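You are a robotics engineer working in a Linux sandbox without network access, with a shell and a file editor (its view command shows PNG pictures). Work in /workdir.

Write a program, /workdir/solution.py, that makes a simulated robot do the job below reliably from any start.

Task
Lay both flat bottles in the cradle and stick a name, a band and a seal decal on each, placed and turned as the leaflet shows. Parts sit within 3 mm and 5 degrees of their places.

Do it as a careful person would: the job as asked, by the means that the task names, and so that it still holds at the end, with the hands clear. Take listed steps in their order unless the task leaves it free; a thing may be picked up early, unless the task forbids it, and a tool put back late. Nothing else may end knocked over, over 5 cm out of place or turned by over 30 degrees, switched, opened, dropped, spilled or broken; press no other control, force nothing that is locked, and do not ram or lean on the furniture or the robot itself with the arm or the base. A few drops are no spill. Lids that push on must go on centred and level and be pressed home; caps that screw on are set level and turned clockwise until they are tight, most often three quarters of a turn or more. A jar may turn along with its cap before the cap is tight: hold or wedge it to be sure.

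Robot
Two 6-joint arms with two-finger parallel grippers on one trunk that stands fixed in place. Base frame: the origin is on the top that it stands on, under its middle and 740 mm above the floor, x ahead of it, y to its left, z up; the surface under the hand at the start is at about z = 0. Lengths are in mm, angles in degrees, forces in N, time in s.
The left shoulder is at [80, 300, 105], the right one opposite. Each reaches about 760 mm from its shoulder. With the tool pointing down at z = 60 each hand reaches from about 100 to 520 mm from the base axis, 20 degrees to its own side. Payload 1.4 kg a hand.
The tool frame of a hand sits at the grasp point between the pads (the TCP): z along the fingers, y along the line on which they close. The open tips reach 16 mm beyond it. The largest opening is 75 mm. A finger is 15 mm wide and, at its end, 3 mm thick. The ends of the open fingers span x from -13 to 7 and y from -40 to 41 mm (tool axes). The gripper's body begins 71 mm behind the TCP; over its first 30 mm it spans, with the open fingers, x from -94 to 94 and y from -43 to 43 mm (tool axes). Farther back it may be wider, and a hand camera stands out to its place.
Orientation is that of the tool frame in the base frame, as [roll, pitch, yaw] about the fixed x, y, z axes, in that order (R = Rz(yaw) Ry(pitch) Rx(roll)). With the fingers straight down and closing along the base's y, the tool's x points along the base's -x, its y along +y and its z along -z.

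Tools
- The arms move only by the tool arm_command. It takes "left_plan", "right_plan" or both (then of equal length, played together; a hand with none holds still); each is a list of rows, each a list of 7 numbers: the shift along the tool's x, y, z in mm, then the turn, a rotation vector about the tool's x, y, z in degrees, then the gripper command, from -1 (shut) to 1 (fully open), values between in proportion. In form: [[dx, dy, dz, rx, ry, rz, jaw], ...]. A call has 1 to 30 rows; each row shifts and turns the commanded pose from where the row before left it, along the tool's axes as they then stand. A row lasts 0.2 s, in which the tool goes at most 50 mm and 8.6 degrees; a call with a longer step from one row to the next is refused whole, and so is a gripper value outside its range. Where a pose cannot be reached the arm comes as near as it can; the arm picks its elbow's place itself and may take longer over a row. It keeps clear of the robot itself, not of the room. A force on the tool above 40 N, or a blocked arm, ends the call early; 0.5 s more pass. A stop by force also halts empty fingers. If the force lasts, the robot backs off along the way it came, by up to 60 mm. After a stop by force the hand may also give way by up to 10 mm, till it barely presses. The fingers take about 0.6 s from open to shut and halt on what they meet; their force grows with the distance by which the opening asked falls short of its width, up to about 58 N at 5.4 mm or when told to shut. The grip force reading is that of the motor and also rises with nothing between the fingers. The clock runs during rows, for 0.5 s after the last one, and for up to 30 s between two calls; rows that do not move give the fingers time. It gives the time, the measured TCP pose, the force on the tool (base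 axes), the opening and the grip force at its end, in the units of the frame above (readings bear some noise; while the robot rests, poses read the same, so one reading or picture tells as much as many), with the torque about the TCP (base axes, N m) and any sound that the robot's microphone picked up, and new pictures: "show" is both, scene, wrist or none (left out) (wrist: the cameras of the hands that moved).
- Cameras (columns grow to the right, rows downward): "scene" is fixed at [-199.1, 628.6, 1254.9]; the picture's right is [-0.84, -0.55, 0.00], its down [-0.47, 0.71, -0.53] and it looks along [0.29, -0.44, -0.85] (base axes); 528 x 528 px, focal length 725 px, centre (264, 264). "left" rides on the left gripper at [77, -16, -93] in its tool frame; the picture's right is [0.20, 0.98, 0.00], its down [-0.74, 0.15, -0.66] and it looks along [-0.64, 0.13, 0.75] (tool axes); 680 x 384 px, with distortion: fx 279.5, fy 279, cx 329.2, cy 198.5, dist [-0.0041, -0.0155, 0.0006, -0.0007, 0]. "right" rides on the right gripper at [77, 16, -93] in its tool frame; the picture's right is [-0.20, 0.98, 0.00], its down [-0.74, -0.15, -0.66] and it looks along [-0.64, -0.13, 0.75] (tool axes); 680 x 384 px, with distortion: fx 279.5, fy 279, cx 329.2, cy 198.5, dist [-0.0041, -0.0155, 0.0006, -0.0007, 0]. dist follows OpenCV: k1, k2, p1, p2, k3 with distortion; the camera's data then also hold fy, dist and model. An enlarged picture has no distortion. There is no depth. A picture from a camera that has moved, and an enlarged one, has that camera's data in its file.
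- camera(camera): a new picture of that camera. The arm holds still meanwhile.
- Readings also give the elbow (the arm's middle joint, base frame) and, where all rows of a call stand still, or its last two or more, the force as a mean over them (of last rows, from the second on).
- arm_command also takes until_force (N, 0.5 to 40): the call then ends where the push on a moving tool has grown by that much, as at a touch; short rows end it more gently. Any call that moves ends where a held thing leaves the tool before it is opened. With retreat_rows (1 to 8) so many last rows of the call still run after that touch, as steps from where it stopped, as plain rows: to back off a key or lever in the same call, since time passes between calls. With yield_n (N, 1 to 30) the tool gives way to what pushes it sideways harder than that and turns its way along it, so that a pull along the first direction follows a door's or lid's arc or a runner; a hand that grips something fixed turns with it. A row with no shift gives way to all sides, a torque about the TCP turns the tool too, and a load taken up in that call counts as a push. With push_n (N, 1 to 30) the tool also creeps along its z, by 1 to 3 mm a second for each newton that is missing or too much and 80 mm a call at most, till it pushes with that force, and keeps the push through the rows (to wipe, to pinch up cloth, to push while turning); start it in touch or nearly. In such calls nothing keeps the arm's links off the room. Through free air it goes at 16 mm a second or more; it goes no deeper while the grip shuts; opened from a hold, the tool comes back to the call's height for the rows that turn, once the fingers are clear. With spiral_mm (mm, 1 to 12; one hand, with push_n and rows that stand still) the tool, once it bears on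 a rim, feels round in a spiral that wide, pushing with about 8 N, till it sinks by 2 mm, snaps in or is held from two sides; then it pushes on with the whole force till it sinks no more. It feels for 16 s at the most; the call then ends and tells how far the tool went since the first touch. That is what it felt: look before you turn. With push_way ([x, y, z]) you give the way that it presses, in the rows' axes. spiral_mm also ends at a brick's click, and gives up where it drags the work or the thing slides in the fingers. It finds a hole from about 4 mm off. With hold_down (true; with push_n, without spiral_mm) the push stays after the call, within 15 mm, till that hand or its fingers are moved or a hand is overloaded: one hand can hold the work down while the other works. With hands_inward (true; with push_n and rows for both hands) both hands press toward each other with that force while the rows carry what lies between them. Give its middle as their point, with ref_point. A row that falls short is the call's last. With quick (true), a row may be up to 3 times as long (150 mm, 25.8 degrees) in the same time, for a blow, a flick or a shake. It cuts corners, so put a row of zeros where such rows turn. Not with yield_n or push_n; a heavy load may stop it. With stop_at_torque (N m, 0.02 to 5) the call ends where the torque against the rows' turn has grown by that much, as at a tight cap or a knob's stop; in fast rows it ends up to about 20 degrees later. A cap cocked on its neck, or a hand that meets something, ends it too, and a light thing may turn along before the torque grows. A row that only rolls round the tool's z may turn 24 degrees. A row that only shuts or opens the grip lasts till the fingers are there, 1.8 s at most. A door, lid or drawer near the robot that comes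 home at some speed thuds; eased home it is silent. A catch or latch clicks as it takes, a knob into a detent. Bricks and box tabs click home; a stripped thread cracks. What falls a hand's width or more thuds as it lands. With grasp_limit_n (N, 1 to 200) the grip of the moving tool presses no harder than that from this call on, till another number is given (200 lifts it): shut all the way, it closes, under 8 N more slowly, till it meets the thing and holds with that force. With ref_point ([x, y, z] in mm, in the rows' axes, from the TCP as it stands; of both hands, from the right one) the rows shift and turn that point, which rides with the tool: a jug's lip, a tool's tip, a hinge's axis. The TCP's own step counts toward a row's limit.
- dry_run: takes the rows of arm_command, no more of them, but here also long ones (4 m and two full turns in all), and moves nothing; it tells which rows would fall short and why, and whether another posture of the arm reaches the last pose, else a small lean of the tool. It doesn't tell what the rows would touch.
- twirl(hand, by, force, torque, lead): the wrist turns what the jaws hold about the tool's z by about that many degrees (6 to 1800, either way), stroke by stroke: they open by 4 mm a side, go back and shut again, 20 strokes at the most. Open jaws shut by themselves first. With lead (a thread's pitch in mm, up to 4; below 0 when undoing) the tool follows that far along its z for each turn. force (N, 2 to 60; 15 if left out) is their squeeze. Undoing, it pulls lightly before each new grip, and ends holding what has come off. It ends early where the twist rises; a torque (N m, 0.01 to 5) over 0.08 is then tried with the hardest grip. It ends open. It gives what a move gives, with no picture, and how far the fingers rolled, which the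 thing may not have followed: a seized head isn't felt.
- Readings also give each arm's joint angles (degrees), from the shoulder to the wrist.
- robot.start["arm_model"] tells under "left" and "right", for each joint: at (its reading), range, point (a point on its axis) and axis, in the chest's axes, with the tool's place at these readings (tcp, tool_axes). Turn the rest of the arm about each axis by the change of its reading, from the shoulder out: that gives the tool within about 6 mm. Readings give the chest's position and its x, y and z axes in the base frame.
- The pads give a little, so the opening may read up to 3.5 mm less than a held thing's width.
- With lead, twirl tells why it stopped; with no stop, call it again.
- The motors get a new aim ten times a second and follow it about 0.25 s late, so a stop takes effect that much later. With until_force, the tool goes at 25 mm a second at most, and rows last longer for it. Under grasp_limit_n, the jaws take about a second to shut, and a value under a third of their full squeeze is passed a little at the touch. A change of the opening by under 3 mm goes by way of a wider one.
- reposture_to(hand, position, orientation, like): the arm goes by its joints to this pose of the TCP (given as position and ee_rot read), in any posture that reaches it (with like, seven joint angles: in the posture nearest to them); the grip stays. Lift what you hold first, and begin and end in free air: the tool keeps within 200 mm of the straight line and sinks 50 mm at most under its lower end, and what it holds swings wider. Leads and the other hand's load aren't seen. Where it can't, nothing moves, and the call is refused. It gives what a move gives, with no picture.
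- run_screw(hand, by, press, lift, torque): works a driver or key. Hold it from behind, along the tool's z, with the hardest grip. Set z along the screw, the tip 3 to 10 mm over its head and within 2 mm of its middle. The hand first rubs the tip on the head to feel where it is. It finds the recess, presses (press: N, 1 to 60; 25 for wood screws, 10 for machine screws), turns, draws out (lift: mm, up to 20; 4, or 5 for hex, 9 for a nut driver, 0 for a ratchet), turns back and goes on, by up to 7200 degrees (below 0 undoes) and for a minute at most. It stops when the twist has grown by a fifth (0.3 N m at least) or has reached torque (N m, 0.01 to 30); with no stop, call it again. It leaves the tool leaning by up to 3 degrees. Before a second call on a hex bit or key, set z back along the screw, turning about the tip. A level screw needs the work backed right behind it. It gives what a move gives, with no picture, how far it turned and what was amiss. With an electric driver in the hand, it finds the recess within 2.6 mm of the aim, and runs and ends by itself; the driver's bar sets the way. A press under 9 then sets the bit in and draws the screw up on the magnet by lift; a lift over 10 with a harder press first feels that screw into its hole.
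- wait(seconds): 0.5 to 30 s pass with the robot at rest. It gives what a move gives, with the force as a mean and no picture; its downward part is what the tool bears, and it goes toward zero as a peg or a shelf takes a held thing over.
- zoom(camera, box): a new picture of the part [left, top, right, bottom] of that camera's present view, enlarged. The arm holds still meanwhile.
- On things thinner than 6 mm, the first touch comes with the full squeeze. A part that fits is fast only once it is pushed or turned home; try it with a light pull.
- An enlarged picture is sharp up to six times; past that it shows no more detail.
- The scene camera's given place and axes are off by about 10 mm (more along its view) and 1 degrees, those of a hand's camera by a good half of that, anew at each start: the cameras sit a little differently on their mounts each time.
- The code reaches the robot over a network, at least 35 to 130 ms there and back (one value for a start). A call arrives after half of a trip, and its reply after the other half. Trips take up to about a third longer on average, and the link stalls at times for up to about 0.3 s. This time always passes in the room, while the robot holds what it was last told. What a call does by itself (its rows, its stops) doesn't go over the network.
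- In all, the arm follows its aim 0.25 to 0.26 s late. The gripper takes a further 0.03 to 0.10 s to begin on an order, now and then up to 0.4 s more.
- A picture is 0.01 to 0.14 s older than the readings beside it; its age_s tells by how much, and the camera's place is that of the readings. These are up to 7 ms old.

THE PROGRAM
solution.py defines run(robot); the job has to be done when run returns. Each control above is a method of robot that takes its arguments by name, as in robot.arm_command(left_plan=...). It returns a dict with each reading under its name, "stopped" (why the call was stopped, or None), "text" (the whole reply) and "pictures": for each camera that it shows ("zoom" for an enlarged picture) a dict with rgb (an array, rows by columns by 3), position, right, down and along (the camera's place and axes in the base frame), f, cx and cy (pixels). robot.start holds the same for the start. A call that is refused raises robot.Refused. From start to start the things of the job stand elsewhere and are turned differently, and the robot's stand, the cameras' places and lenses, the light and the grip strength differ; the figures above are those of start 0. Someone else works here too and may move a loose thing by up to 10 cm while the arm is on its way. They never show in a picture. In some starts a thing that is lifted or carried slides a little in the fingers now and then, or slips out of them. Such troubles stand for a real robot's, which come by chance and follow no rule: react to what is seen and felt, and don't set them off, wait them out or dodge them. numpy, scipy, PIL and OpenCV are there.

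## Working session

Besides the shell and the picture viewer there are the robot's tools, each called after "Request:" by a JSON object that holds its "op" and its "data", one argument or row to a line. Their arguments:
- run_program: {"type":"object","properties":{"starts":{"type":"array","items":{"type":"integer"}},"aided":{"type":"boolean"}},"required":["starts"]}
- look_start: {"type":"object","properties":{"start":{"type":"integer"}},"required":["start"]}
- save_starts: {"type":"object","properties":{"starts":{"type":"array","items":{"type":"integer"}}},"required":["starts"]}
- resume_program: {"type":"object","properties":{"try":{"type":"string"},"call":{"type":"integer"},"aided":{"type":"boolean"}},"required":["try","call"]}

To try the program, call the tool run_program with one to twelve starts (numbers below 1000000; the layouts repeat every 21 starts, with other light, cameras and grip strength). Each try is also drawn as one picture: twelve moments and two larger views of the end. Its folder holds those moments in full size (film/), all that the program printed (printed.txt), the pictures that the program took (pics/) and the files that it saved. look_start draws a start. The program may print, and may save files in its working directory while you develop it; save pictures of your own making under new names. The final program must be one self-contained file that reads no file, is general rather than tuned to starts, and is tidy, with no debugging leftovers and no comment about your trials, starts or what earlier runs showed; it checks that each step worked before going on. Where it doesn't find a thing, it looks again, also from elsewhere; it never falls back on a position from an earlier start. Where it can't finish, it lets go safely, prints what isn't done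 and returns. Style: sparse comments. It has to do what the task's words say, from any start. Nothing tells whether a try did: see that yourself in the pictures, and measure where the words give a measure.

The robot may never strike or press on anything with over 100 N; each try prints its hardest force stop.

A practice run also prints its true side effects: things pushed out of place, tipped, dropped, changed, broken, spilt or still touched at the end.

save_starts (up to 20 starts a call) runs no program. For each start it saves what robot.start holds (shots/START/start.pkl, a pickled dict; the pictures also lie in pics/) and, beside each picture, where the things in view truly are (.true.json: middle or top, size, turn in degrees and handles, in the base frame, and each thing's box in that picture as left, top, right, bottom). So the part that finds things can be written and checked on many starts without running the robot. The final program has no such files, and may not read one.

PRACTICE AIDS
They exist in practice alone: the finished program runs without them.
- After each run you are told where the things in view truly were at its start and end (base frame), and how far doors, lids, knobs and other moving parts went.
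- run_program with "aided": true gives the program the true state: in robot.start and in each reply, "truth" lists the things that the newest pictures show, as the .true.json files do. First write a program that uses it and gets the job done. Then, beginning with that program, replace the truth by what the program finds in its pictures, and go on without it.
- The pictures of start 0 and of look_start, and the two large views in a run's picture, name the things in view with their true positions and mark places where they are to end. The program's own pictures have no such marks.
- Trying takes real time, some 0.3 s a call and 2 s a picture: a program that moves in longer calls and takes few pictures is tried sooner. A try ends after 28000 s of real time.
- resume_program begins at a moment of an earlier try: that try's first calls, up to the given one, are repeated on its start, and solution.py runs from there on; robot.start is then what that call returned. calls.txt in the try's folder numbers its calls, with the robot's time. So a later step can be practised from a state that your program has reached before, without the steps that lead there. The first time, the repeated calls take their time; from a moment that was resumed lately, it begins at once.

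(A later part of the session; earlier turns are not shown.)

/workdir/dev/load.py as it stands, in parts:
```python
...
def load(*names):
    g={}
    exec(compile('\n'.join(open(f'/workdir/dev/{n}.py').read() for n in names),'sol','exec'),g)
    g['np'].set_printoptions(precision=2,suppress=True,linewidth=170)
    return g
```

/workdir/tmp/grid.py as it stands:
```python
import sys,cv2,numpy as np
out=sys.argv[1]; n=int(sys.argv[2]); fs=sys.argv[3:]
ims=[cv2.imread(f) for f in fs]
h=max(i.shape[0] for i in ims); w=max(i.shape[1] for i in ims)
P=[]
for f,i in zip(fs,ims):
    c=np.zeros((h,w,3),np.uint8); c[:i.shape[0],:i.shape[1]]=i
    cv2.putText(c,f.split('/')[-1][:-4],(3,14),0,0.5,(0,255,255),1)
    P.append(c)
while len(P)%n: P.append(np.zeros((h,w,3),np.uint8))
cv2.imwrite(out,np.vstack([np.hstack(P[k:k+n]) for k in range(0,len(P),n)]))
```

View /workdir/tmp/a.png

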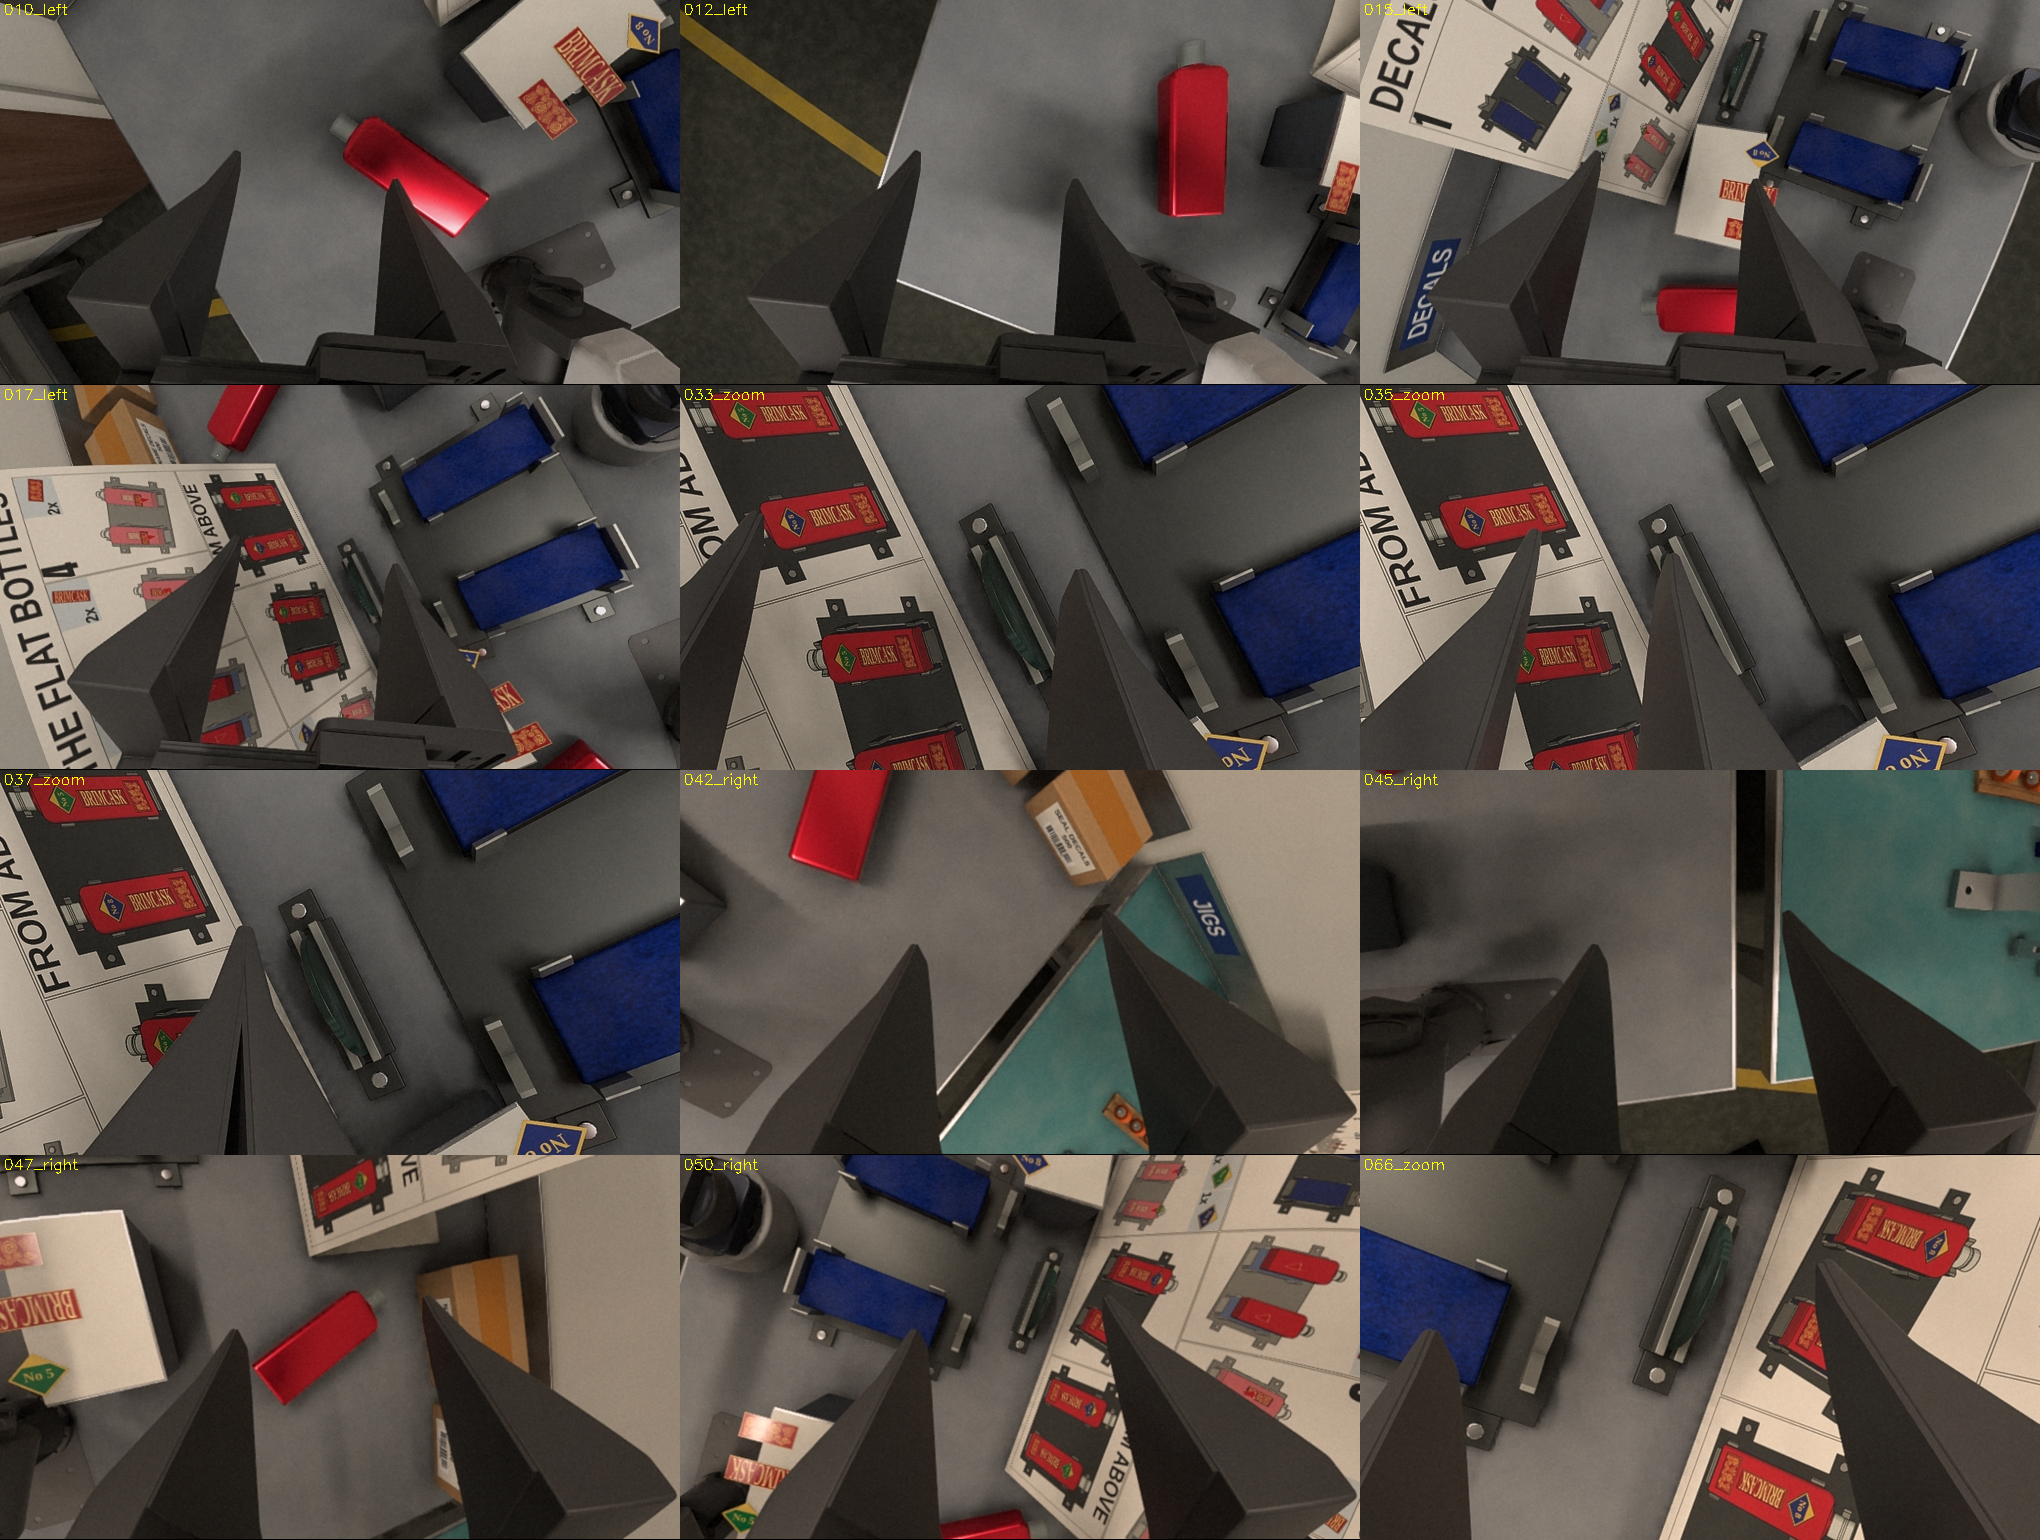

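Request:
{"op": "run_program", "data": {
  "starts": [21,22,24,26,30,32,33,37,39,40],
  "aided": true
}}

```text
start 21: the program ran to its end; ended at 84 s after 67 calls; force stops 0; side effects: none; picture: runs/029_start21/film.png
truly, at the start (base frame, mm): flat red bottle middle [265.0, 335.0, 17.0], turned -60.0 degrees; band decal middle [239.0, 124.0, 75.0], turned 30.0 degrees; name decal middle [265.0, 91.0, 75.0], turned -60.0 degrees; blue seal decal middle [282.0, 49.0, 75.0], turned 30.0 degrees; flat red bottle middle [325.0, -428.0, 17.0], turned -90.0 degrees; band decal middle [217.0, -252.0, 75.0], turned -13.0 degrees; name decal middle [213.0, -293.0, 75.0], turned -103.0 degrees; green seal decal middle [197.0, -335.0, 75.0], turned -13.0 degrees; decal feeder middle [244.0, -303.0, 38.0], turned -103.0 degrees; decal squeegee middle [315.0, -60.0, 30.0], turned -90.0 degrees; leaflet middle [511.0, -38.0, 133.0], turned -97.0 degrees; decal feeder middle [294.0, 105.0, 38.0], turned -60.0 degrees; name decal carton middle [560.0, -390.0, 35.0], turned -87.0 degrees; seal decal carton middle [550.0, -565.0, 35.0], turned -95.0 degrees
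truly, at the end (base frame, mm): flat red bottle middle [265.0, 335.0, 17.0], turned -60.0 degrees; band decal middle [239.0, 124.0, 75.0], turned 30.0 degrees; name decal middle [265.0, 91.0, 75.0], turned -60.0 degrees; blue seal decal middle [282.0, 49.0, 75.0], turned 30.0 degrees; flat red bottle middle [325.0, -428.0, 17.0], turned -90.0 degrees; band decal middle [217.0, -252.0, 75.0], turned -13.0 degrees; name decal middle [213.0, -293.0, 75.0], turned -103.0 degrees; green seal decal middle [197.0, -335.0, 75.0], turned -13.0 degrees; decal feeder middle [244.0, -303.0, 38.0], turned -103.0 degrees; seal decal carton middle [550.0, -565.0, 35.0], turned -95.0 degrees; name decal carton middle [560.0, -390.0, 35.0], turned -87.0 degrees
  settle 1 [ 0.1 -0.  -0.5 -0.1 -0.1  0.2]
  settle 7 [ 0.5  0.4  0.2  0.5 -0.7  0.2]
  settle 4 [-0.2 -0.3  0.3 -0.1 -0.4  0.5]
  settle 0 [-0.3 -0.3  0.3 -0.2 -0.   0.4]
  settle 2 [ 0.1 -0.5 -0.1  0.1  0.3 -0.5]
  settle 2 [ 0.5 -0.2 -0.3  0.2 -0.2  0.4]
  settle 5 [-0.  -0.  -0.8  0.4  0.3  1.1]
  settle 0 [ 0.1 -0.7  0.2 -0.1 -0.3 -0. ]

start 22: the program ran to its end; ended at 80 s after 61 calls; force stops 0; side effects: none; picture: runs/029_start22/film.png
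truly, at the start (base frame, mm): flat red bottle middle [241.0, 342.0, 17.0], turned -62.0 degrees; band decal middle [232.0, 172.0, 75.0], turned 37.0 degrees; name decal middle [261.0, 143.0, 75.0], turned -53.0 degrees; blue seal decal middle [283.0, 103.0, 75.0], turned 37.0 degrees; flat red bottle middle [241.0, -416.0, 17.0], turned -57.0 degrees; name decal middle [287.0, -233.0, 75.0], turned -104.0 degrees; green seal decal middle [270.0, -275.0, 75.0], turned -14.0 degrees; decal feeder middle [318.0, -244.0, 38.0], turned -104.0 degrees; decal feeder middle [289.0, 160.0, 38.0], turned -53.0 degrees; name decal carton middle [560.0, -340.0, 35.0], turned -87.0 degrees; leaflet middle [496.0, 77.0, 133.0], turned -97.0 degrees; seal decal carton middle [550.0, -515.0, 35.0], turned -95.0 degrees; decal squeegee middle [315.0, -10.0, 30.0], turned -90.0 degrees
truly, at the end (base frame, mm): flat red bottle middle [241.0, 342.0, 17.0], turned -62.0 degrees; band decal middle [232.0, 172.0, 75.0], turned 37.0 degrees; name decal middle [261.0, 143.0, 75.0], turned -53.0 degrees; blue seal decal middle [283.0, 103.0, 75.0], turned 37.0 degrees; flat red bottle middle [241.0, -416.0, 17.0], turned -57.0 degrees; band decal middle [291.0, -192.0, 75.0], turned -14.0 degrees; name decal middle [287.0, -233.0, 75.0], turned -104.0 degrees; green seal decal middle [270.0, -275.0, 75.0], turned -14.0 degrees; decal feeder middle [318.0, -244.0, 38.0], turned -104.0 degrees; seal decal carton middle [550.0, -515.0, 35.0], turned -95.0 degrees; decal feeder middle [289.0, 160.0, 38.0], turned -53.0 degrees; name decal carton middle [560.0, -340.0, 35.0], turned -87.0 degrees
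  settle 3 [ 0.1  0.4  0.1 -0.2  0.   0.3]
  settle 1 [ 0.3  0.2  0.  -0.1  0.   0.2]
  settle 3 [ 0.4  0.7  0.1 -0.2  0.   0.1]
  settle 1 [ 0.3 -0.1  0.5 -0.2 -0.1 -0.2]
  settle 1 [-0.  -0.4  0.7  0.1  0.1 -0.3]
  settle 1 [ 0.4  0.3 -0.6 -0.4 -0.1 -0.3]
  settle 1 [ 0.  -0.2 -0.1  0.  -0.1 -0.3]
  settle 4 [-0.6  0.2  0.1  0.2  0.1 -0.2]

start 24: the program ran to its end; ended at 77 s after 56 calls; force stops 0; side effects: none; picture: runs/029_start24/film.png
truly, at the start (base frame, mm): flat red bottle middle [280.0, 294.0, 17.0], turned -98.0 degrees; band decal middle [129.0, 201.0, 75.0], turned 9.0 degrees; name decal middle [142.0, 161.0, 75.0], turned -81.0 degrees; blue seal decal middle [143.0, 116.0, 75.0], turned 9.0 degrees; flat red bottle middle [299.0, -386.0, 17.0], turned -103.0 degrees; band decal middle [274.0, -153.0, 75.0], turned -24.0 degrees; name decal middle [263.0, -193.0, 75.0], turned -114.0 degrees; green seal decal middle [239.0, -231.0, 75.0], turned -24.0 degrees; decal feeder middle [291.0, -209.0, 38.0], turned -114.0 degrees; name decal carton middle [560.0, -390.0, 35.0], turned -87.0 degrees; decal feeder middle [174.0, 163.0, 38.0], turned -81.0 degrees; decal squeegee middle [315.0, -60.0, 30.0], turned -90.0 degrees; leaflet middle [502.0, -46.0, 133.0], turned -86.0 degrees; seal decal carton middle [550.0, -565.0, 35.0], turned -95.0 degrees
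truly, at the end (base frame, mm): flat red bottle middle [280.0, 294.0, 17.0], turned -98.0 degrees; band decal middle [129.0, 201.0, 75.0], turned 9.0 degrees; name decal middle [142.0, 161.0, 75.0], turned -81.0 degrees; blue seal decal middle [143.0, 116.0, 75.0], turned 9.0 degrees; flat red bottle middle [299.0, -386.0, 17.0], turned -103.0 degrees; band decal middle [274.0, -153.0, 75.0], turned -24.0 degrees; name decal middle [263.0, -193.0, 75.0], turned -114.0 degrees; green seal decal middle [239.0, -231.0, 75.0], turned -24.0 degrees; decal feeder middle [291.0, -209.0, 38.0], turned -114.0 degrees; seal decal carton middle [550.0, -565.0, 35.0], turned -95.0 degrees; name decal carton middle [560.0, -390.0, 35.0], turned -87.0 degrees; decal feeder middle [174.0, 163.0, 38.0], turned -81.0 degrees
  settle 2 [ 0.4 -0.1 -0.5 -0.1  0.2  0.3]
  settle 2 [ 0.   0.1 -0.2 -0.2 -0.1  0.2]
  settle 0 [ 0.2  0.1 -0.8 -0.  -0.   0.1]
  settle 4 [ 0.   0.1 -0.4  0.   0.2 -0.2]
  settle 1 [ 0.3  0.3  0.4  0.4 -0.4  0. ]
  settle 1 [ 0.4  0.1 -0.5 -0.2 -0.1 -0.2]
  settle 0 [ 0.4  0.3 -0.4 -0.1  0.2  0. ]
  settle 0 [ 0.5 -0.  -0.3 -0.2  0.1  0. ]

start 26: the program ran to its end; ended at 75 s after 55 calls; force stops 0; side effects: none; picture: runs/029_start26/film.png
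truly, at the start (base frame, mm): flat red bottle middle [250.0, 411.0, 17.0], turned -102.0 degrees; band decal middle [253.0, 213.0, 75.0], turned 6.0 degrees; name decal middle [263.0, 173.0, 75.0], turned -84.0 degrees; blue seal decal middle [262.0, 128.0, 75.0], turned 6.0 degrees; flat red bottle middle [214.0, -400.0, 17.0], turned -76.0 degrees; band decal middle [170.0, -208.0, 75.0], turned 3.0 degrees; decal feeder middle [296.0, 174.0, 38.0], turned -84.0 degrees; name decal carton middle [560.0, -340.0, 35.0], turned -87.0 degrees; decal feeder middle [211.0, -250.0, 38.0], turned -87.0 degrees; leaflet middle [508.0, 80.0, 133.0], turned -96.0 degrees; seal decal carton middle [550.0, -515.0, 35.0], turned -95.0 degrees; decal squeegee middle [315.0, -10.0, 30.0], turned -90.0 degrees
truly, at the end (base frame, mm): flat red bottle middle [250.0, 411.0, 17.0], turned -102.0 degrees; band decal middle [253.0, 213.0, 75.0], turned 6.0 degrees; name decal middle [263.0, 173.0, 75.0], turned -84.0 degrees; blue seal decal middle [262.0, 128.0, 75.0], turned 6.0 degrees; flat red bottle middle [214.0, -400.0, 17.0], turned -76.0 degrees; name decal middle [178.0, -248.0, 75.0], turned -87.0 degrees; green seal decal middle [175.0, -293.0, 75.0], turned 3.0 degrees; decal feeder middle [211.0, -250.0, 38.0], turned -87.0 degrees; seal decal carton middle [550.0, -515.0, 35.0], turned -95.0 degrees; decal feeder middle [296.0, 174.0, 38.0], turned -84.0 degrees; name decal carton middle [560.0, -340.0, 35.0], turned -87.0 degrees
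  settle 1 [ 0.6 -0.4  0.1  0.  -0.   0.2]
  settle 1 [ 0.1  0.3  0.1  0.1 -0.2  0. ]
  settle 1 [ 0.  -0.2  0.8  0.2 -0.7 -0.4]
  settle 1 [-0.1  0.2 -0.6  0.1 -0.1  0.5]
  settle 1 [ 0.4 -0.7 -0.3 -0.1  0.2 -0.1]
  settle 1 [ 0.5  0.  -0.5 -0.   0.1  0. ]
  settle 2 [ 0.2 -0.4  0.3 -0.1 -0.2 -0.1]
  settle 1 [-0.6  0.2 -0.5 -0.2 -0.3  0.4]

start 30: the program ran to its end; ended at 81 s after 65 calls; force stops 0; side effects: none; picture: runs/029_start30/film.png
truly, at the start (base frame, mm): flat red bottle middle [248.0, 301.0, 17.0], turned -88.0 degrees; band decal middle [121.0, 226.0, 75.0], turned -2.0 degrees; name decal middle [125.0, 185.0, 75.0], turned -92.0 degrees; blue seal decal middle [118.0, 140.0, 75.0], turned -2.0 degrees; flat red bottle middle [318.0, -441.0, 17.0], turned -92.0 degrees; band decal middle [278.0, -254.0, 75.0], turned -17.0 degrees; name decal middle [272.0, -295.0, 75.0], turned -107.0 degrees; green seal decal middle [253.0, -336.0, 75.0], turned -17.0 degrees; decal feeder middle [302.0, -307.0, 38.0], turned -107.0 degrees; name decal carton middle [560.0, -390.0, 35.0], turned -87.0 degrees; decal squeegee middle [315.0, -60.0, 30.0], turned -90.0 degrees; decal feeder middle [158.0, 181.0, 38.0], turned -92.0 degrees; leaflet middle [530.0, -30.0, 133.0], turned -88.0 degrees; seal decal carton middle [550.0, -565.0, 35.0], turned -95.0 degrees
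truly, at the end (base frame, mm): flat red bottle middle [248.0, 301.0, 17.0], turned -88.0 degrees; band decal middle [121.0, 226.0, 75.0], turned -2.0 degrees; name decal middle [125.0, 185.0, 75.0], turned -92.0 degrees; blue seal decal middle [118.0, 140.0, 75.0], turned -2.0 degrees; flat red bottle middle [318.0, -441.0, 17.0], turned -92.0 degrees; band decal middle [278.0, -254.0, 75.0], turned -17.0 degrees; name decal middle [272.0, -295.0, 75.0], turned -107.0 degrees; green seal decal middle [253.0, -336.0, 75.0], turned -17.0 degrees; decal feeder middle [302.0, -307.0, 38.0], turned -107.0 degrees; seal decal carton middle [550.0, -565.0, 35.0], turned -95.0 degrees; decal feeder middle [158.0, 181.0, 38.0], turned -92.0 degrees; name decal carton middle [560.0, -390.0, 35.0], turned -87.0 degrees
  settle 1 [ 0.1 -0.4  0.  -0.2  0.2  0.1]
  settle 1 [ 0.5 -0.3 -0.5 -0.4  0.4 -0.2]
  settle 2 [-0.4 -0.2 -0.3  0.1 -0.2 -0.1]
  settle 1 [-0.1  0.5 -0.6  0.4 -0.3  0.1]
  settle 8 [ 0.8 -0.4 -0.2  0.2 -0.1 -0.3]
  settle 2 [ 0.6  0.5 -0.3  0.2  0.  -0. ]
  settle 3 [-0.2  0.2 -0.6  0.3 -0.2  0. ]
  settle 1 [ 0.5  0.3 -0.1  0.6 -0.2  0.4]

start 32: the program ran to its end; ended at 76 s after 58 calls; force stops 0; side effects: none; picture: runs/029_start32/film.png
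truly, at the start (base frame, mm): flat red bottle middle [135.0, 467.0, 17.0], turned -93.0 degrees; band decal middle [240.0, 317.0, 75.0], turned 17.0 degrees; name decal middle [257.0, 280.0, 75.0], turned -73.0 degrees; blue seal decal middle [265.0, 235.0, 75.0], turned 17.0 degrees; flat red bottle middle [297.0, -353.0, 17.0], turned -57.0 degrees; band decal middle [163.0, -134.0, 75.0], turned -9.0 degrees; name decal middle [163.0, -175.0, 75.0], turned -99.0 degrees; green seal decal middle [149.0, -219.0, 75.0], turned -9.0 degrees; decal feeder middle [289.0, 286.0, 38.0], turned -73.0 degrees; name decal carton middle [560.0, -290.0, 35.0], turned -87.0 degrees; decal feeder middle [194.0, -183.0, 38.0], turned -99.0 degrees; seal decal carton middle [550.0, -465.0, 35.0], turned -95.0 degrees; decal squeegee middle [315.0, 40.0, 30.0], turned -90.0 degrees; leaflet middle [488.0, 77.0, 133.0], turned -86.0 degrees
truly, at the end (base frame, mm): flat red bottle middle [135.0, 467.0, 17.0], turned -93.0 degrees; band decal middle [240.0, 317.0, 75.0], turned 17.0 degrees; name decal middle [257.0, 280.0, 75.0], turned -73.0 degrees; blue seal decal middle [265.0, 235.0, 75.0], turned 17.0 degrees; flat red bottle middle [297.0, -353.0, 17.0], turned -57.0 degrees; band decal middle [163.0, -134.0, 75.0], turned -9.0 degrees; name decal middle [163.0, -175.0, 75.0], turned -99.0 degrees; decal feeder middle [289.0, 286.0, 38.0], turned -73.0 degrees; seal decal carton middle [550.0, -465.0, 35.0], turned -95.0 degrees; decal feeder middle [194.0, -183.0, 38.0], turned -99.0 degrees; orange roller middle [295.0, -868.0, 20.0], turned 0.0 degrees; name decal carton middle [560.0, -290.0, 35.0], turned -87.0 degrees; heel stop middle [165.0, -855.0, 39.0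], turned -94.0 degrees
  settle 1 [-0.1 -0.5 -0.2  0.2  0.3 -0.2]
  settle 2 [ 0.4  0.2  0.1 -0.2  0.5  0.2]
  settle 0 [ 0.  -0.  -0.  -0.2  0.1  0.2]
  settle 2 [ 0.2 -0.1 -0.4 -0.1 -0.1  0.4]
  settle 2 [-0.5  0.5 -0.4  0.2  0.6 -0.2]
  settle 3 [ 0.2 -0.1 -0.2  0.2  0.5  0.1]
  settle 1 [-0.3  0.3 -0.   0.4  0.2  0. ]
  settle 1 [ 0.4 -0.4  0.2  0.2  0.6  0. ]

start 33: the program ran to its end; ended at 87 s after 67 calls; force stops 0; side effects: none; picture: runs/029_start33/film.png
truly, at the start (base frame, mm): flat red bottle middle [271.0, 341.0, 17.0], turned -68.0 degrees; band decal middle [255.0, 206.0, 75.0], turned 18.0 degrees; name decal middle [273.0, 169.0, 75.0], turned -72.0 degrees; blue seal decal middle [282.0, 124.0, 75.0], turned 18.0 degrees; flat red bottle middle [115.0, -485.0, 17.0], turned -79.0 degrees; band decal middle [268.0, -185.0, 75.0], turned 9.0 degrees; name decal middle [281.0, -224.0, 75.0], turned -81.0 degrees; green seal decal middle [282.0, -270.0, 75.0], turned 9.0 degrees; decal feeder middle [313.0, -222.0, 38.0], turned -81.0 degrees; decal feeder middle [305.0, 176.0, 38.0], turned -72.0 degrees; name decal carton middle [560.0, -390.0, 35.0], turned -87.0 degrees; decal squeegee middle [315.0, -60.0, 30.0], turned -90.0 degrees; leaflet middle [530.0, -24.0, 133.0], turned -89.0 degrees; seal decal carton middle [550.0, -565.0, 35.0], turned -95.0 degrees
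truly, at the end (base frame, mm): flat red bottle middle [271.0, 341.0, 17.0], turned -68.0 degrees; blue seal decal middle [282.0, 124.0, 75.0], turned 18.0 degrees; flat red bottle middle [115.0, -485.0, 17.0], turned -79.0 degrees; band decal middle [268.0, -185.0, 75.0], turned 9.0 degrees; name decal middle [281.0, -224.0, 75.0], turned -81.0 degrees; green seal decal middle [282.0, -270.0, 75.0], turned 9.0 degrees; decal feeder middle [313.0, -222.0, 38.0], turned -81.0 degrees; seal decal carton middle [550.0, -565.0, 35.0], turned -95.0 degrees; name decal carton middle [560.0, -390.0, 35.0], turned -87.0 degrees; decal feeder middle [305.0, 176.0, 38.0], turned -72.0 degrees
  settle 4 [ 0.3  0.3  0.   0.7 -1.1  0.3]
  settle 0 [ 0.1 -0.4  0.2 -0.2 -0.1  0.1]
  settle 1 [ 0.4 -0.5  0.3 -0.1 -0.2  0. ]
  settle 3 [ 0.2 -0.7 -0.4 -0.1 -0.   0.2]
  settle 8 [-0.9 -0.3  0.1 -0.5  0.1  0.1]
  settle 0 [-0.1 -0.6  0.3 -0.3  0.   0. ]
  settle 3 [-0.2 -0.3 -0.1 -0.3 -0.2  0.1]
  settle 2 [ 0.4 -0.2 -0.4  0.1 -0.2  0.3]

start 37: the program ran to its end; ended at 74 s after 57 calls; force stops 0; side effects: none; picture: runs/029_start37/film.png
truly, at the start (base frame, mm): flat red bottle middle [250.0, 444.0, 17.0], turned -100.0 degrees; band decal middle [232.0, 341.0, 75.0], turned -17.0 degrees; name decal middle [226.0, 301.0, 75.0], turned -107.0 degrees; blue seal decal middle [207.0, 259.0, 75.0], turned -17.0 degrees; flat red bottle middle [329.0, -350.0, 17.0], turned -102.0 degrees; band decal middle [223.0, -137.0, 75.0], turned -36.0 degrees; name decal middle [203.0, -173.0, 75.0], turned -126.0 degrees; green seal decal middle [172.0, -206.0, 75.0], turned -36.0 degrees; decal feeder middle [256.0, 288.0, 38.0], turned -107.0 degrees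; name decal carton middle [560.0, -290.0, 35.0], turned -87.0 degrees; decal feeder middle [228.0, -195.0, 38.0], turned -126.0 degrees; seal decal carton middle [550.0, -465.0, 35.0], turned -95.0 degrees; leaflet middle [481.0, 42.0, 133.0], turned -93.0 degrees; decal squeegee middle [315.0, 40.0, 30.0], turned -90.0 degrees
truly, at the end (base frame, mm): flat red bottle middle [250.0, 444.0, 17.0], turned -100.0 degrees; band decal middle [232.0, 341.0, 75.0], turned -17.0 degrees; name decal middle [226.0, 301.0, 75.0], turned -107.0 degrees; blue seal decal middle [207.0, 259.0, 75.0], turned -17.0 degrees; flat red bottle middle [329.0, -350.0, 17.0], turned -102.0 degrees; band decal middle [223.0, -137.0, 75.0], turned -36.0 degrees; name decal middle [203.0, -173.0, 75.0], turned -126.0 degrees; decal feeder middle [256.0, 288.0, 38.0], turned -107.0 degrees; seal decal carton middle [550.0, -465.0, 35.0], turned -95.0 degrees; decal feeder middle [228.0, -195.0, 38.0], turned -126.0 degrees; orange roller middle [295.0, -868.0, 20.0], turned 0.0 degrees; heel stop middle [165.0, -855.0, 39.0], turned -94.0 degrees
  settle 1 [ 0.   0.5  0.3  0.  -0.  -0.1]
  settle 2 [-0.5  0.   0.7 -0.4  0.7  0.3]
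  settle 1 [-0.5  0.5 -0.1  0.   0.3  0.3]
  settle 1 [-0.6  0.3  0.3 -0.  -0.2  0.1]
  settle 3 [-0.  -0.7  0.1  0.2 -0.2 -0.3]
  settle 2 [ 0.3 -0.1  0.2  0.5 -0.5  0.4]
  settle 1 [ 0.2 -0.4  0.5  0.1  0.3 -0.2]
  settle 0 [-0.   0.4  0.4  0.1  0.2  0.1]

start 39: the program ran to its end; ended at 79 s after 59 calls; force stops 0; side effects: none; picture: runs/029_start39/film.png
truly, at the start (base frame, mm): flat red bottle middle [279.0, 387.0, 17.0], turned -47.0 degrees; band decal middle [234.0, 226.0, 75.0], turned 11.0 degrees; name decal middle [248.0, 187.0, 75.0], turned -79.0 degrees; blue seal decal middle [251.0, 141.0, 75.0], turned 11.0 degrees; flat red bottle middle [243.0, -385.0, 17.0], turned -72.0 degrees; band decal middle [208.0, -181.0, 75.0], turned 22.0 degrees; name decal middle [229.0, -217.0, 75.0], turned -68.0 degrees; green seal decal middle [240.0, -261.0, 75.0], turned 22.0 degrees; leaflet middle [496.0, 167.0, 133.0], turned -95.0 degrees; decal feeder middle [281.0, 190.0, 38.0], turned -79.0 degrees; decal feeder middle [260.0, -208.0, 38.0], turned -68.0 degrees; name decal carton middle [560.0, -290.0, 35.0], turned -87.0 degrees; seal decal carton middle [550.0, -465.0, 35.0], turned -95.0 degrees
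truly, at the end (base frame, mm): flat red bottle middle [279.0, 387.0, 17.0], turned -47.0 degrees; band decal middle [234.0, 226.0, 75.0], turned 11.0 degrees; name decal middle [248.0, 187.0, 75.0], turned -79.0 degrees; blue seal decal middle [251.0, 141.0, 75.0], turned 11.0 degrees; flat red bottle middle [243.0, -385.0, 17.0], turned -72.0 degrees; band decal middle [208.0, -181.0, 75.0], turned 22.0 degrees; name decal middle [229.0, -217.0, 75.0], turned -68.0 degrees; green seal decal middle [240.0, -261.0, 75.0], turned 22.0 degrees; decal feeder middle [260.0, -208.0, 38.0], turned -68.0 degrees; seal decal carton middle [550.0, -465.0, 35.0], turned -95.0 degrees; decal feeder middle [281.0, 190.0, 38.0], turned -79.0 degrees; orange roller middle [295.0, -868.0, 20.0], turned 0.0 degrees; heel stop middle [165.0, -855.0, 39.0], turned -94.0 degrees
  settle 1 [ 0.5 -0.2 -0.   0.   0.1 -0.2]
  settle 2 [ 0.  -0.3 -0.1  0.   0.3 -0.3]
  settle 0 [-0.3  0.   0.3  0.   0.   0.1]
  settle 3 [-0.2 -0.4 -0.6  0.2 -0.6  0. ]
  settle 3 [-0.3  0.2 -0.6  0.2 -0.3  0.2]
  settle 1 [ 0.6  0.3 -0.3  0.2 -0.   0.4]
  settle 1 [ 0.   0.3 -0.7  0.2  0.2  0.1]
  settle 2 [ 0.5 -0.  -0.6  0.1 -0.4  0.1]

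start 40: the program ran to its end; ended at 76 s after 61 calls; force stops 0; side effects: none; picture: runs/029_start40/film.png
truly, at the start (base frame, mm): flat red bottle middle [229.0, 364.0, 17.0], turned -82.0 degrees; band decal middle [244.0, 223.0, 75.0], turned 30.0 degrees; name decal middle [270.0, 191.0, 75.0], turned -60.0 degrees; flat red bottle middle [302.0, -304.0, 17.0], turned -94.0 degrees; band decal middle [133.0, -131.0, 75.0], turned 28.0 degrees; name decal middle [158.0, -164.0, 75.0], turned -62.0 degrees; decal feeder middle [300.0, 204.0, 38.0], turned -60.0 degrees; name decal carton middle [560.0, -290.0, 35.0], turned -87.0 degrees; leaflet middle [516.0, 125.0, 133.0], turned -91.0 degrees; seal decal carton middle [550.0, -465.0, 35.0], turned -95.0 degrees; decal feeder middle [188.0, -151.0, 38.0], turned -62.0 degrees; decal squeegee middle [315.0, 40.0, 30.0], turned -90.0 degrees
truly, at the end (base frame, mm): flat red bottle middle [229.0, 364.0, 17.0], turned -82.0 degrees; band decal middle [244.0, 223.0, 75.0], turned 30.0 degrees; name decal middle [270.0, 191.0, 75.0], turned -60.0 degrees; flat red bottle middle [302.0, -304.0, 17.0], turned -94.0 degrees; band decal middle [133.0, -131.0, 75.0], turned 28.0 degrees; name decal middle [158.0, -164.0, 75.0], turned -62.0 degrees; decal feeder middle [300.0, 204.0, 38.0], turned -60.0 degrees; seal decal carton middle [550.0, -465.0, 35.0], turned -95.0 degrees; orange roller middle [295.0, -868.0, 20.0], turned 0.0 degrees; heel stop middle [165.0, -855.0, 39.0], turned -94.0 degrees; decal feeder middle [188.0, -151.0, 38.0], turned -62.0 degrees
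  settle 5 [ 0.8  0.1 -0.2  0.1  0.3  0.5]
  settle 1 [-0.6  0.5  0.3 -0.5 -0.1  0. ]
  settle 0 [-0.   0.4  0.4 -0.2 -0.2  0.1]
  settle 2 [-0.2  0.1 -0.8  0.4 -0.1  0.3]
  settle 2 [-0.5 -0.4 -0.2  0.3  0.3 -0.3]
  settle 2 [-0.2 -0.2 -0.7 -0.4 -0.  -0.4]
  settle 2 [-0.   0.6  0.1 -0.2 -0.3 -0. ]
  settle 1 [ 0.4  0.1 -0.1  0.  -0.6  0.3]
```

```bash
cd /workdir && python3 - <<'E'
import pickle,glob,cv2,numpy as np
tiles=[]
for f in sorted(glob.glob('runs/02[89]_start*/data.pkl')):
    D=pickle.load(open(f,'rb'))
    print(f,[(round(d[5]['f']),round(d[5]['cx']),round(d[5]['cy'])) for d in D['data'] if d[0]=='survey'][::4],[D['mounts'][h][:3,3].round(1).tolist() for h in D['mounts']],[d[4] for d in D['data'] if d[0]=='finger'])
D=pickle.load(open('runs/029_start21/data.pkl','rb'))
print([(d[1],d[5]['rgb'].shape) for d in D['data']])
E
ls runs/010_start4/pics/*.png | tr '\n' ' '; python3 tmp/grid.py tmp/a.png 2 $(ls runs/010_start4/pics/*.png | tail -14 | head -6)
```

```text
runs/028_start7/data.pkl [(280, 329, 198), (280, 329, 198)] [[77.1, -16.1, -92.4], [77.7, 16.4, -93.1]] [75.0, 30.5, 0.0, 75.0, 30.2, 0.0]
runs/028_start8/data.pkl [(280, 329, 198), (280, 329, 198)] [[77.1, -16.7, -91.8], [77.6, 16.6, -92.7]] [75.0, 30.0, 0.0, 75.0, 30.4, 0.0]
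runs/029_start21/data.pkl [(280, 329, 198), (280, 329, 198)] [[77.8, -16.5, -92.2], [77.1, 16.5, -93.0]] [75.0, 30.1, 0.0, 75.0, 29.9, 0.0]
runs/029_start22/data.pkl [(280, 329, 198), (280, 329, 198)] [[77.4, -15.5, -92.0], [77.7, 15.8, -92.8]] [75.0, 30.2, 0.0, 75.0, 30.1, 0.0]
runs/029_start24/data.pkl [(280, 329, 198), (280, 329, 198)] [[77.1, -15.5, -92.0], [77.9, 15.8, -93.1]] [75.0, 30.2, 0.0, 75.0, 30.0, 0.0]
runs/029_start26/data.pkl [(280, 329, 198), (280, 329, 198)] [[77.1, -16.1, -92.2], [77.7, 16.0, -93.0]] [75.0, 30.4, 0.0, 75.0, 30.4, 0.0]
runs/029_start30/data.pkl [(280, 329, 198), (280, 329, 198)] [[77.8, -16.4, -92.1], [77.0, 16.5, -93.2]] [75.0, 30.7, 0.0, 75.0, 30.0, 0.0]
runs/029_start32/data.pkl [(280, 329, 198), (280, 329, 198)] [[77.5, -16.4, -92.0], [76.3, 16.3, -92.5]] [74.9, 30.1, 0.0, 74.9, 29.4, 0.0]
runs/029_start33/data.pkl [(280, 329, 198), (280, 329, 198)] [[77.8, -16.4, -92.3], [77.0, 16.5, -93.2]] [75.1, 30.3, 0.0, 75.1, 30.3, 0.0]
runs/029_start37/data.pkl [(280, 329, 198), (280, 329, 198)] [[77.2, -16.2, -92.2], [77.5, 16.4, -93.2]] [75.0, 30.4, 0.0, 75.0, 29.8, 0.0]
runs/029_start39/data.pkl [(280, 329, 198), (280, 329, 198)] [[77.4, -15.7, -92.4], [77.7, 15.7, -93.0]] [75.0, 30.1, 0.0, 75.0, 30.4, 0.0]
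runs/029_start40/data.pkl [(280, 329, 198), (280, 329, 198)] [[78.0, -15.8, -92.1], [77.1, 15.8, -92.9]] [75.0, 30.4, 0.0, 75.0, 30.1, 0.0]
[('left', (384, 680, 3)), ('left', (384, 680, 3)), ('left', (384, 680, 3)), ('left', (384, 680, 3)), ('left', (385, 680, 3)), ('left', (385, 680, 3)), ('left', (385, 680, 3)), ('right', (384, 680, 3)), ('right', (384, 680, 3)), ('right', (384, 680, 3)), ('right', (384, 680, 3)), ('right', (385, 680, 3)), ('right', (385, 680, 3)), ('right', (385, 680, 3))]
runs/010_start4/pics/000_left.png runs/010_start4/pics/000_right.png runs/010_start4/pics/000_scene.png runs/010_start4/pics/002_left.png runs/010_start4/pics/004_left.png runs/010_start4/pics/007_left.png runs/010_start4/pics/009_left.png runs/010_start4/pics/011_right.png runs/010_start4/pics/014_right.png runs/010_start4/pics/016_right.png runs/010_start4/pics/019_right.png runs/010_start4/pics/021_left.png runs/010_start4/pics/027_left.png runs/010_start4/pics/031_left.png runs/010_start4/pics/033_left.png runs/010_start4/pics/042_left.png runs/010_start4/pics/047_left.png runs/010_start4/pics/051_right.png runs/010_start4/pics/054_right.png runs/010_start4/pics/058_right.png runs/010_start4/pics/060_right.png runs/010_start4/pics/064_right.png runs/010_start4/pics/068_right.png 
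```

View /workdir/tmp/a.png

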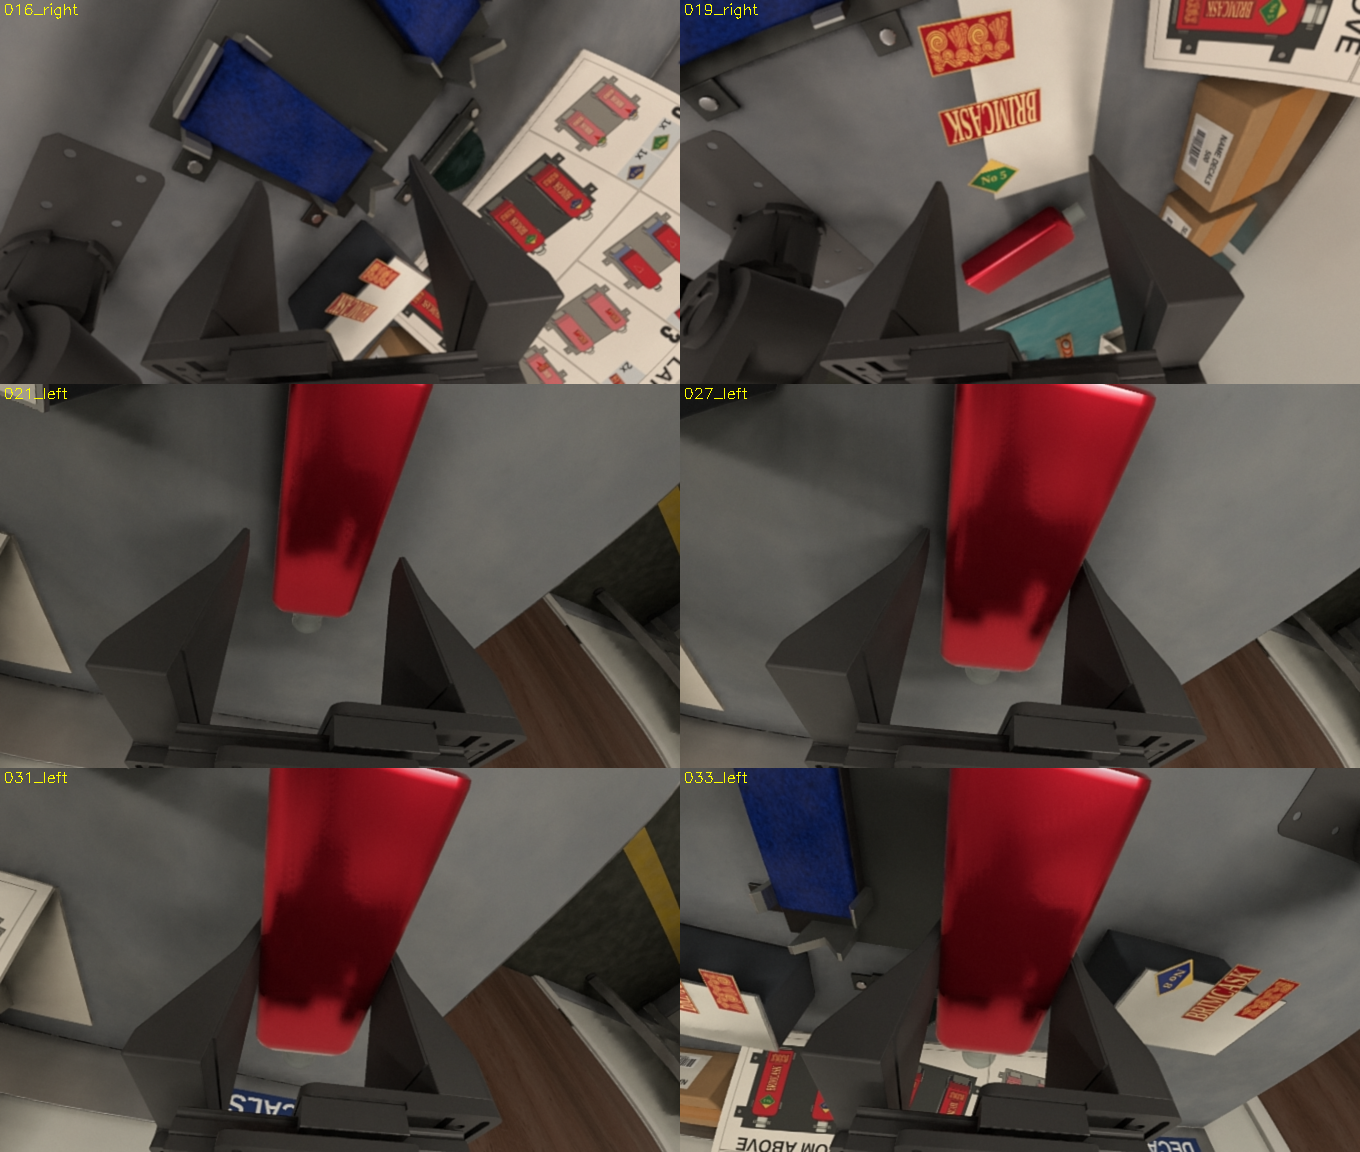

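```bash
cd /workdir && python3 - <<'E'
import cv2,numpy as np
T=[]
for s in range(20):
    for h in ('left','right'):
        im=cv2.imread(f'shots/{s}/pics/000_{h}.png')[90:384,120:560]
        im=cv2.resize(im,None,fx=0.45,fy=0.45,interpolation=cv2.INTER_AREA); cv2.putText(im,f'{s}{h[0]}',(2,12),0,0.45,(0,255,255),1); T.append(im)
cv2.imwrite('tmp/a.png',np.vstack([np.hstack(T[i:i+8]) for i in range(0,40,8)]))
E
```

```text
(no output)
```

View /workdir/tmp/a.png

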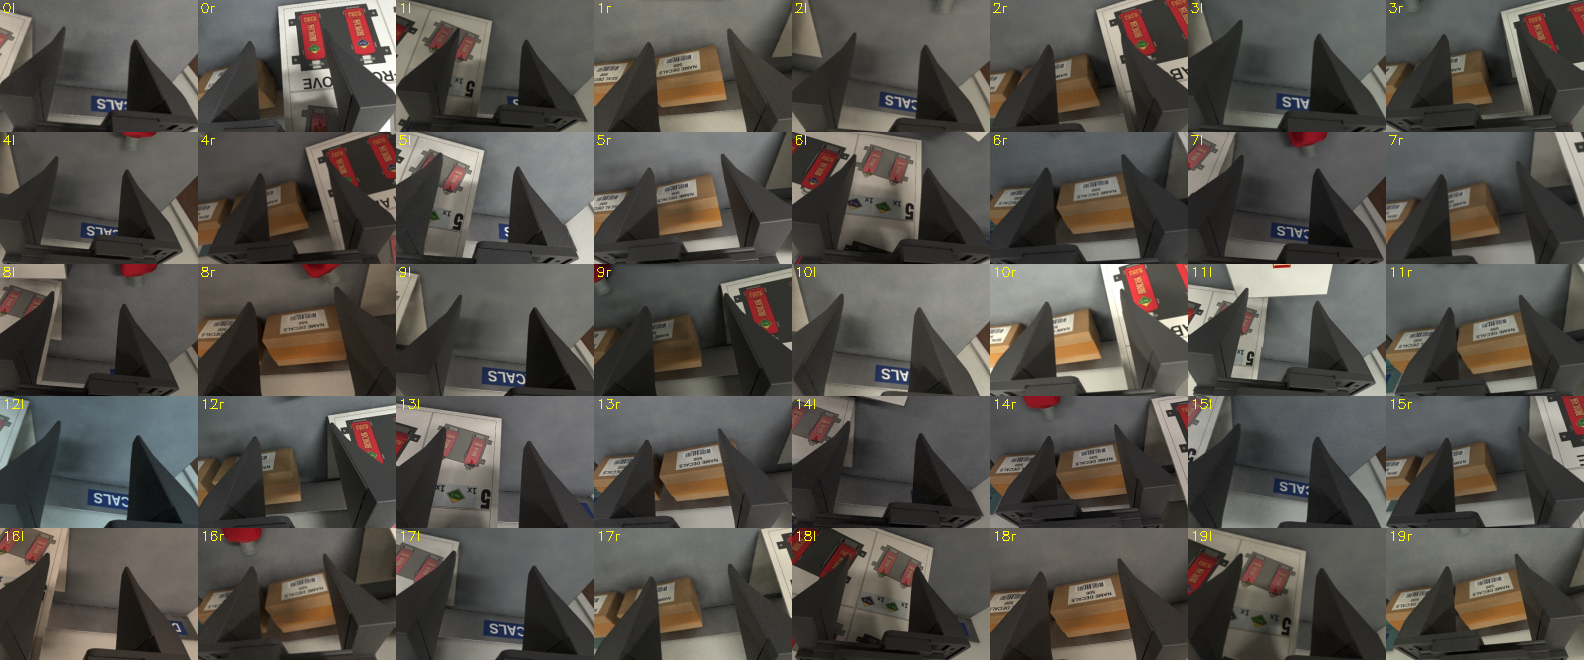

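```bash
cd /workdir && python3 - <<'E'
import pickle,json
for s in (6,8,11,14,1,10,12):
    d=pickle.load(open(f'shots/{s}/start.pkl','rb')); p=d['pictures']['right']
    print(s,d['right_position'],d['right_ee_rot'],p['f'],p['fy'],p['cx'],p['cy'],p['dist'],[(t['name'],t['box']) for t in json.load(open(f'shots/{s}/pics/000_right.true.json'))['things'] if 'carton' in t['name']], d['pictures']['scene']['f'])
E
python3 tmp/grid.py tmp/a.png 2 shots/8/pics/000_right.png shots/14/pics/000_right.png
```

```text
6 [398.6, -294.5, 125.6] [179.3, -0.4, 179.7] 279.5 279.0 329.2 198.5 [-0.0041 -0.0155  0.0006 -0.0007  0.    ] [('name decal carton', [267, 181, 441, 317]), ('seal decal carton', [105, 209, 275, 314])] 725.3
8 [392.6, -294.9, 129.3] [179.4, -1.5, 179.8] 279.5 279.0 329.2 198.5 [-0.0041 -0.0155  0.0006 -0.0007  0.    ] [('name decal carton', [263, 181, 450, 317]), ('seal decal carton', [92, 205, 269, 314])] 542.6
11 [398.9, -294.7, 120.8] [179.4, -1.1, -180.0] 279.5 279.0 329.2 198.5 [-0.0041 -0.0155  0.0006 -0.0007  0.    ] [('name decal carton', [277, 195, 446, 335]), ('seal decal carton', [115, 230, 283, 334])] 725.3
14 [398.4, -295.2, 120.7] [179.5, -1.2, 179.9] 279.5 279.0 329.2 198.5 [-0.0041 -0.0155  0.0006 -0.0007  0.    ] [('name decal carton', [266, 192, 424, 320]), ('seal decal carton', [109, 216, 273, 313])] 453.6
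1 [398.1, -295.4, 121.9] [179.4, -1.2, 179.9] 279.5 279.0 329.2 198.5 [-0.0041 -0.0155  0.0006 -0.0007  0.    ] [('name decal carton', [256, 190, 414, 328]), ('seal decal carton', [68, 223, 213, 327])] 725.3
10 [394.9, -295.8, 128.1] [179.2, -1.7, -178.9] 279.5 279.0 329.2 198.5 [-0.0041 -0.0155  0.0006 -0.0007  0.    ] [('name decal carton', [203, 189, 368, 314]), ('seal decal carton', [55, 221, 198, 321])] 517.6
12 [399.4, -294.9, 121.2] [179.4, -1.0, 179.7] 279.5 279.0 329.2 198.5 [-0.0041 -0.0155  0.0006 -0.0007  0.    ] [('name decal carton', [151, 203, 350, 332]), ('seal decal carton', [-2, 227, 171, 340])] 463.0
```

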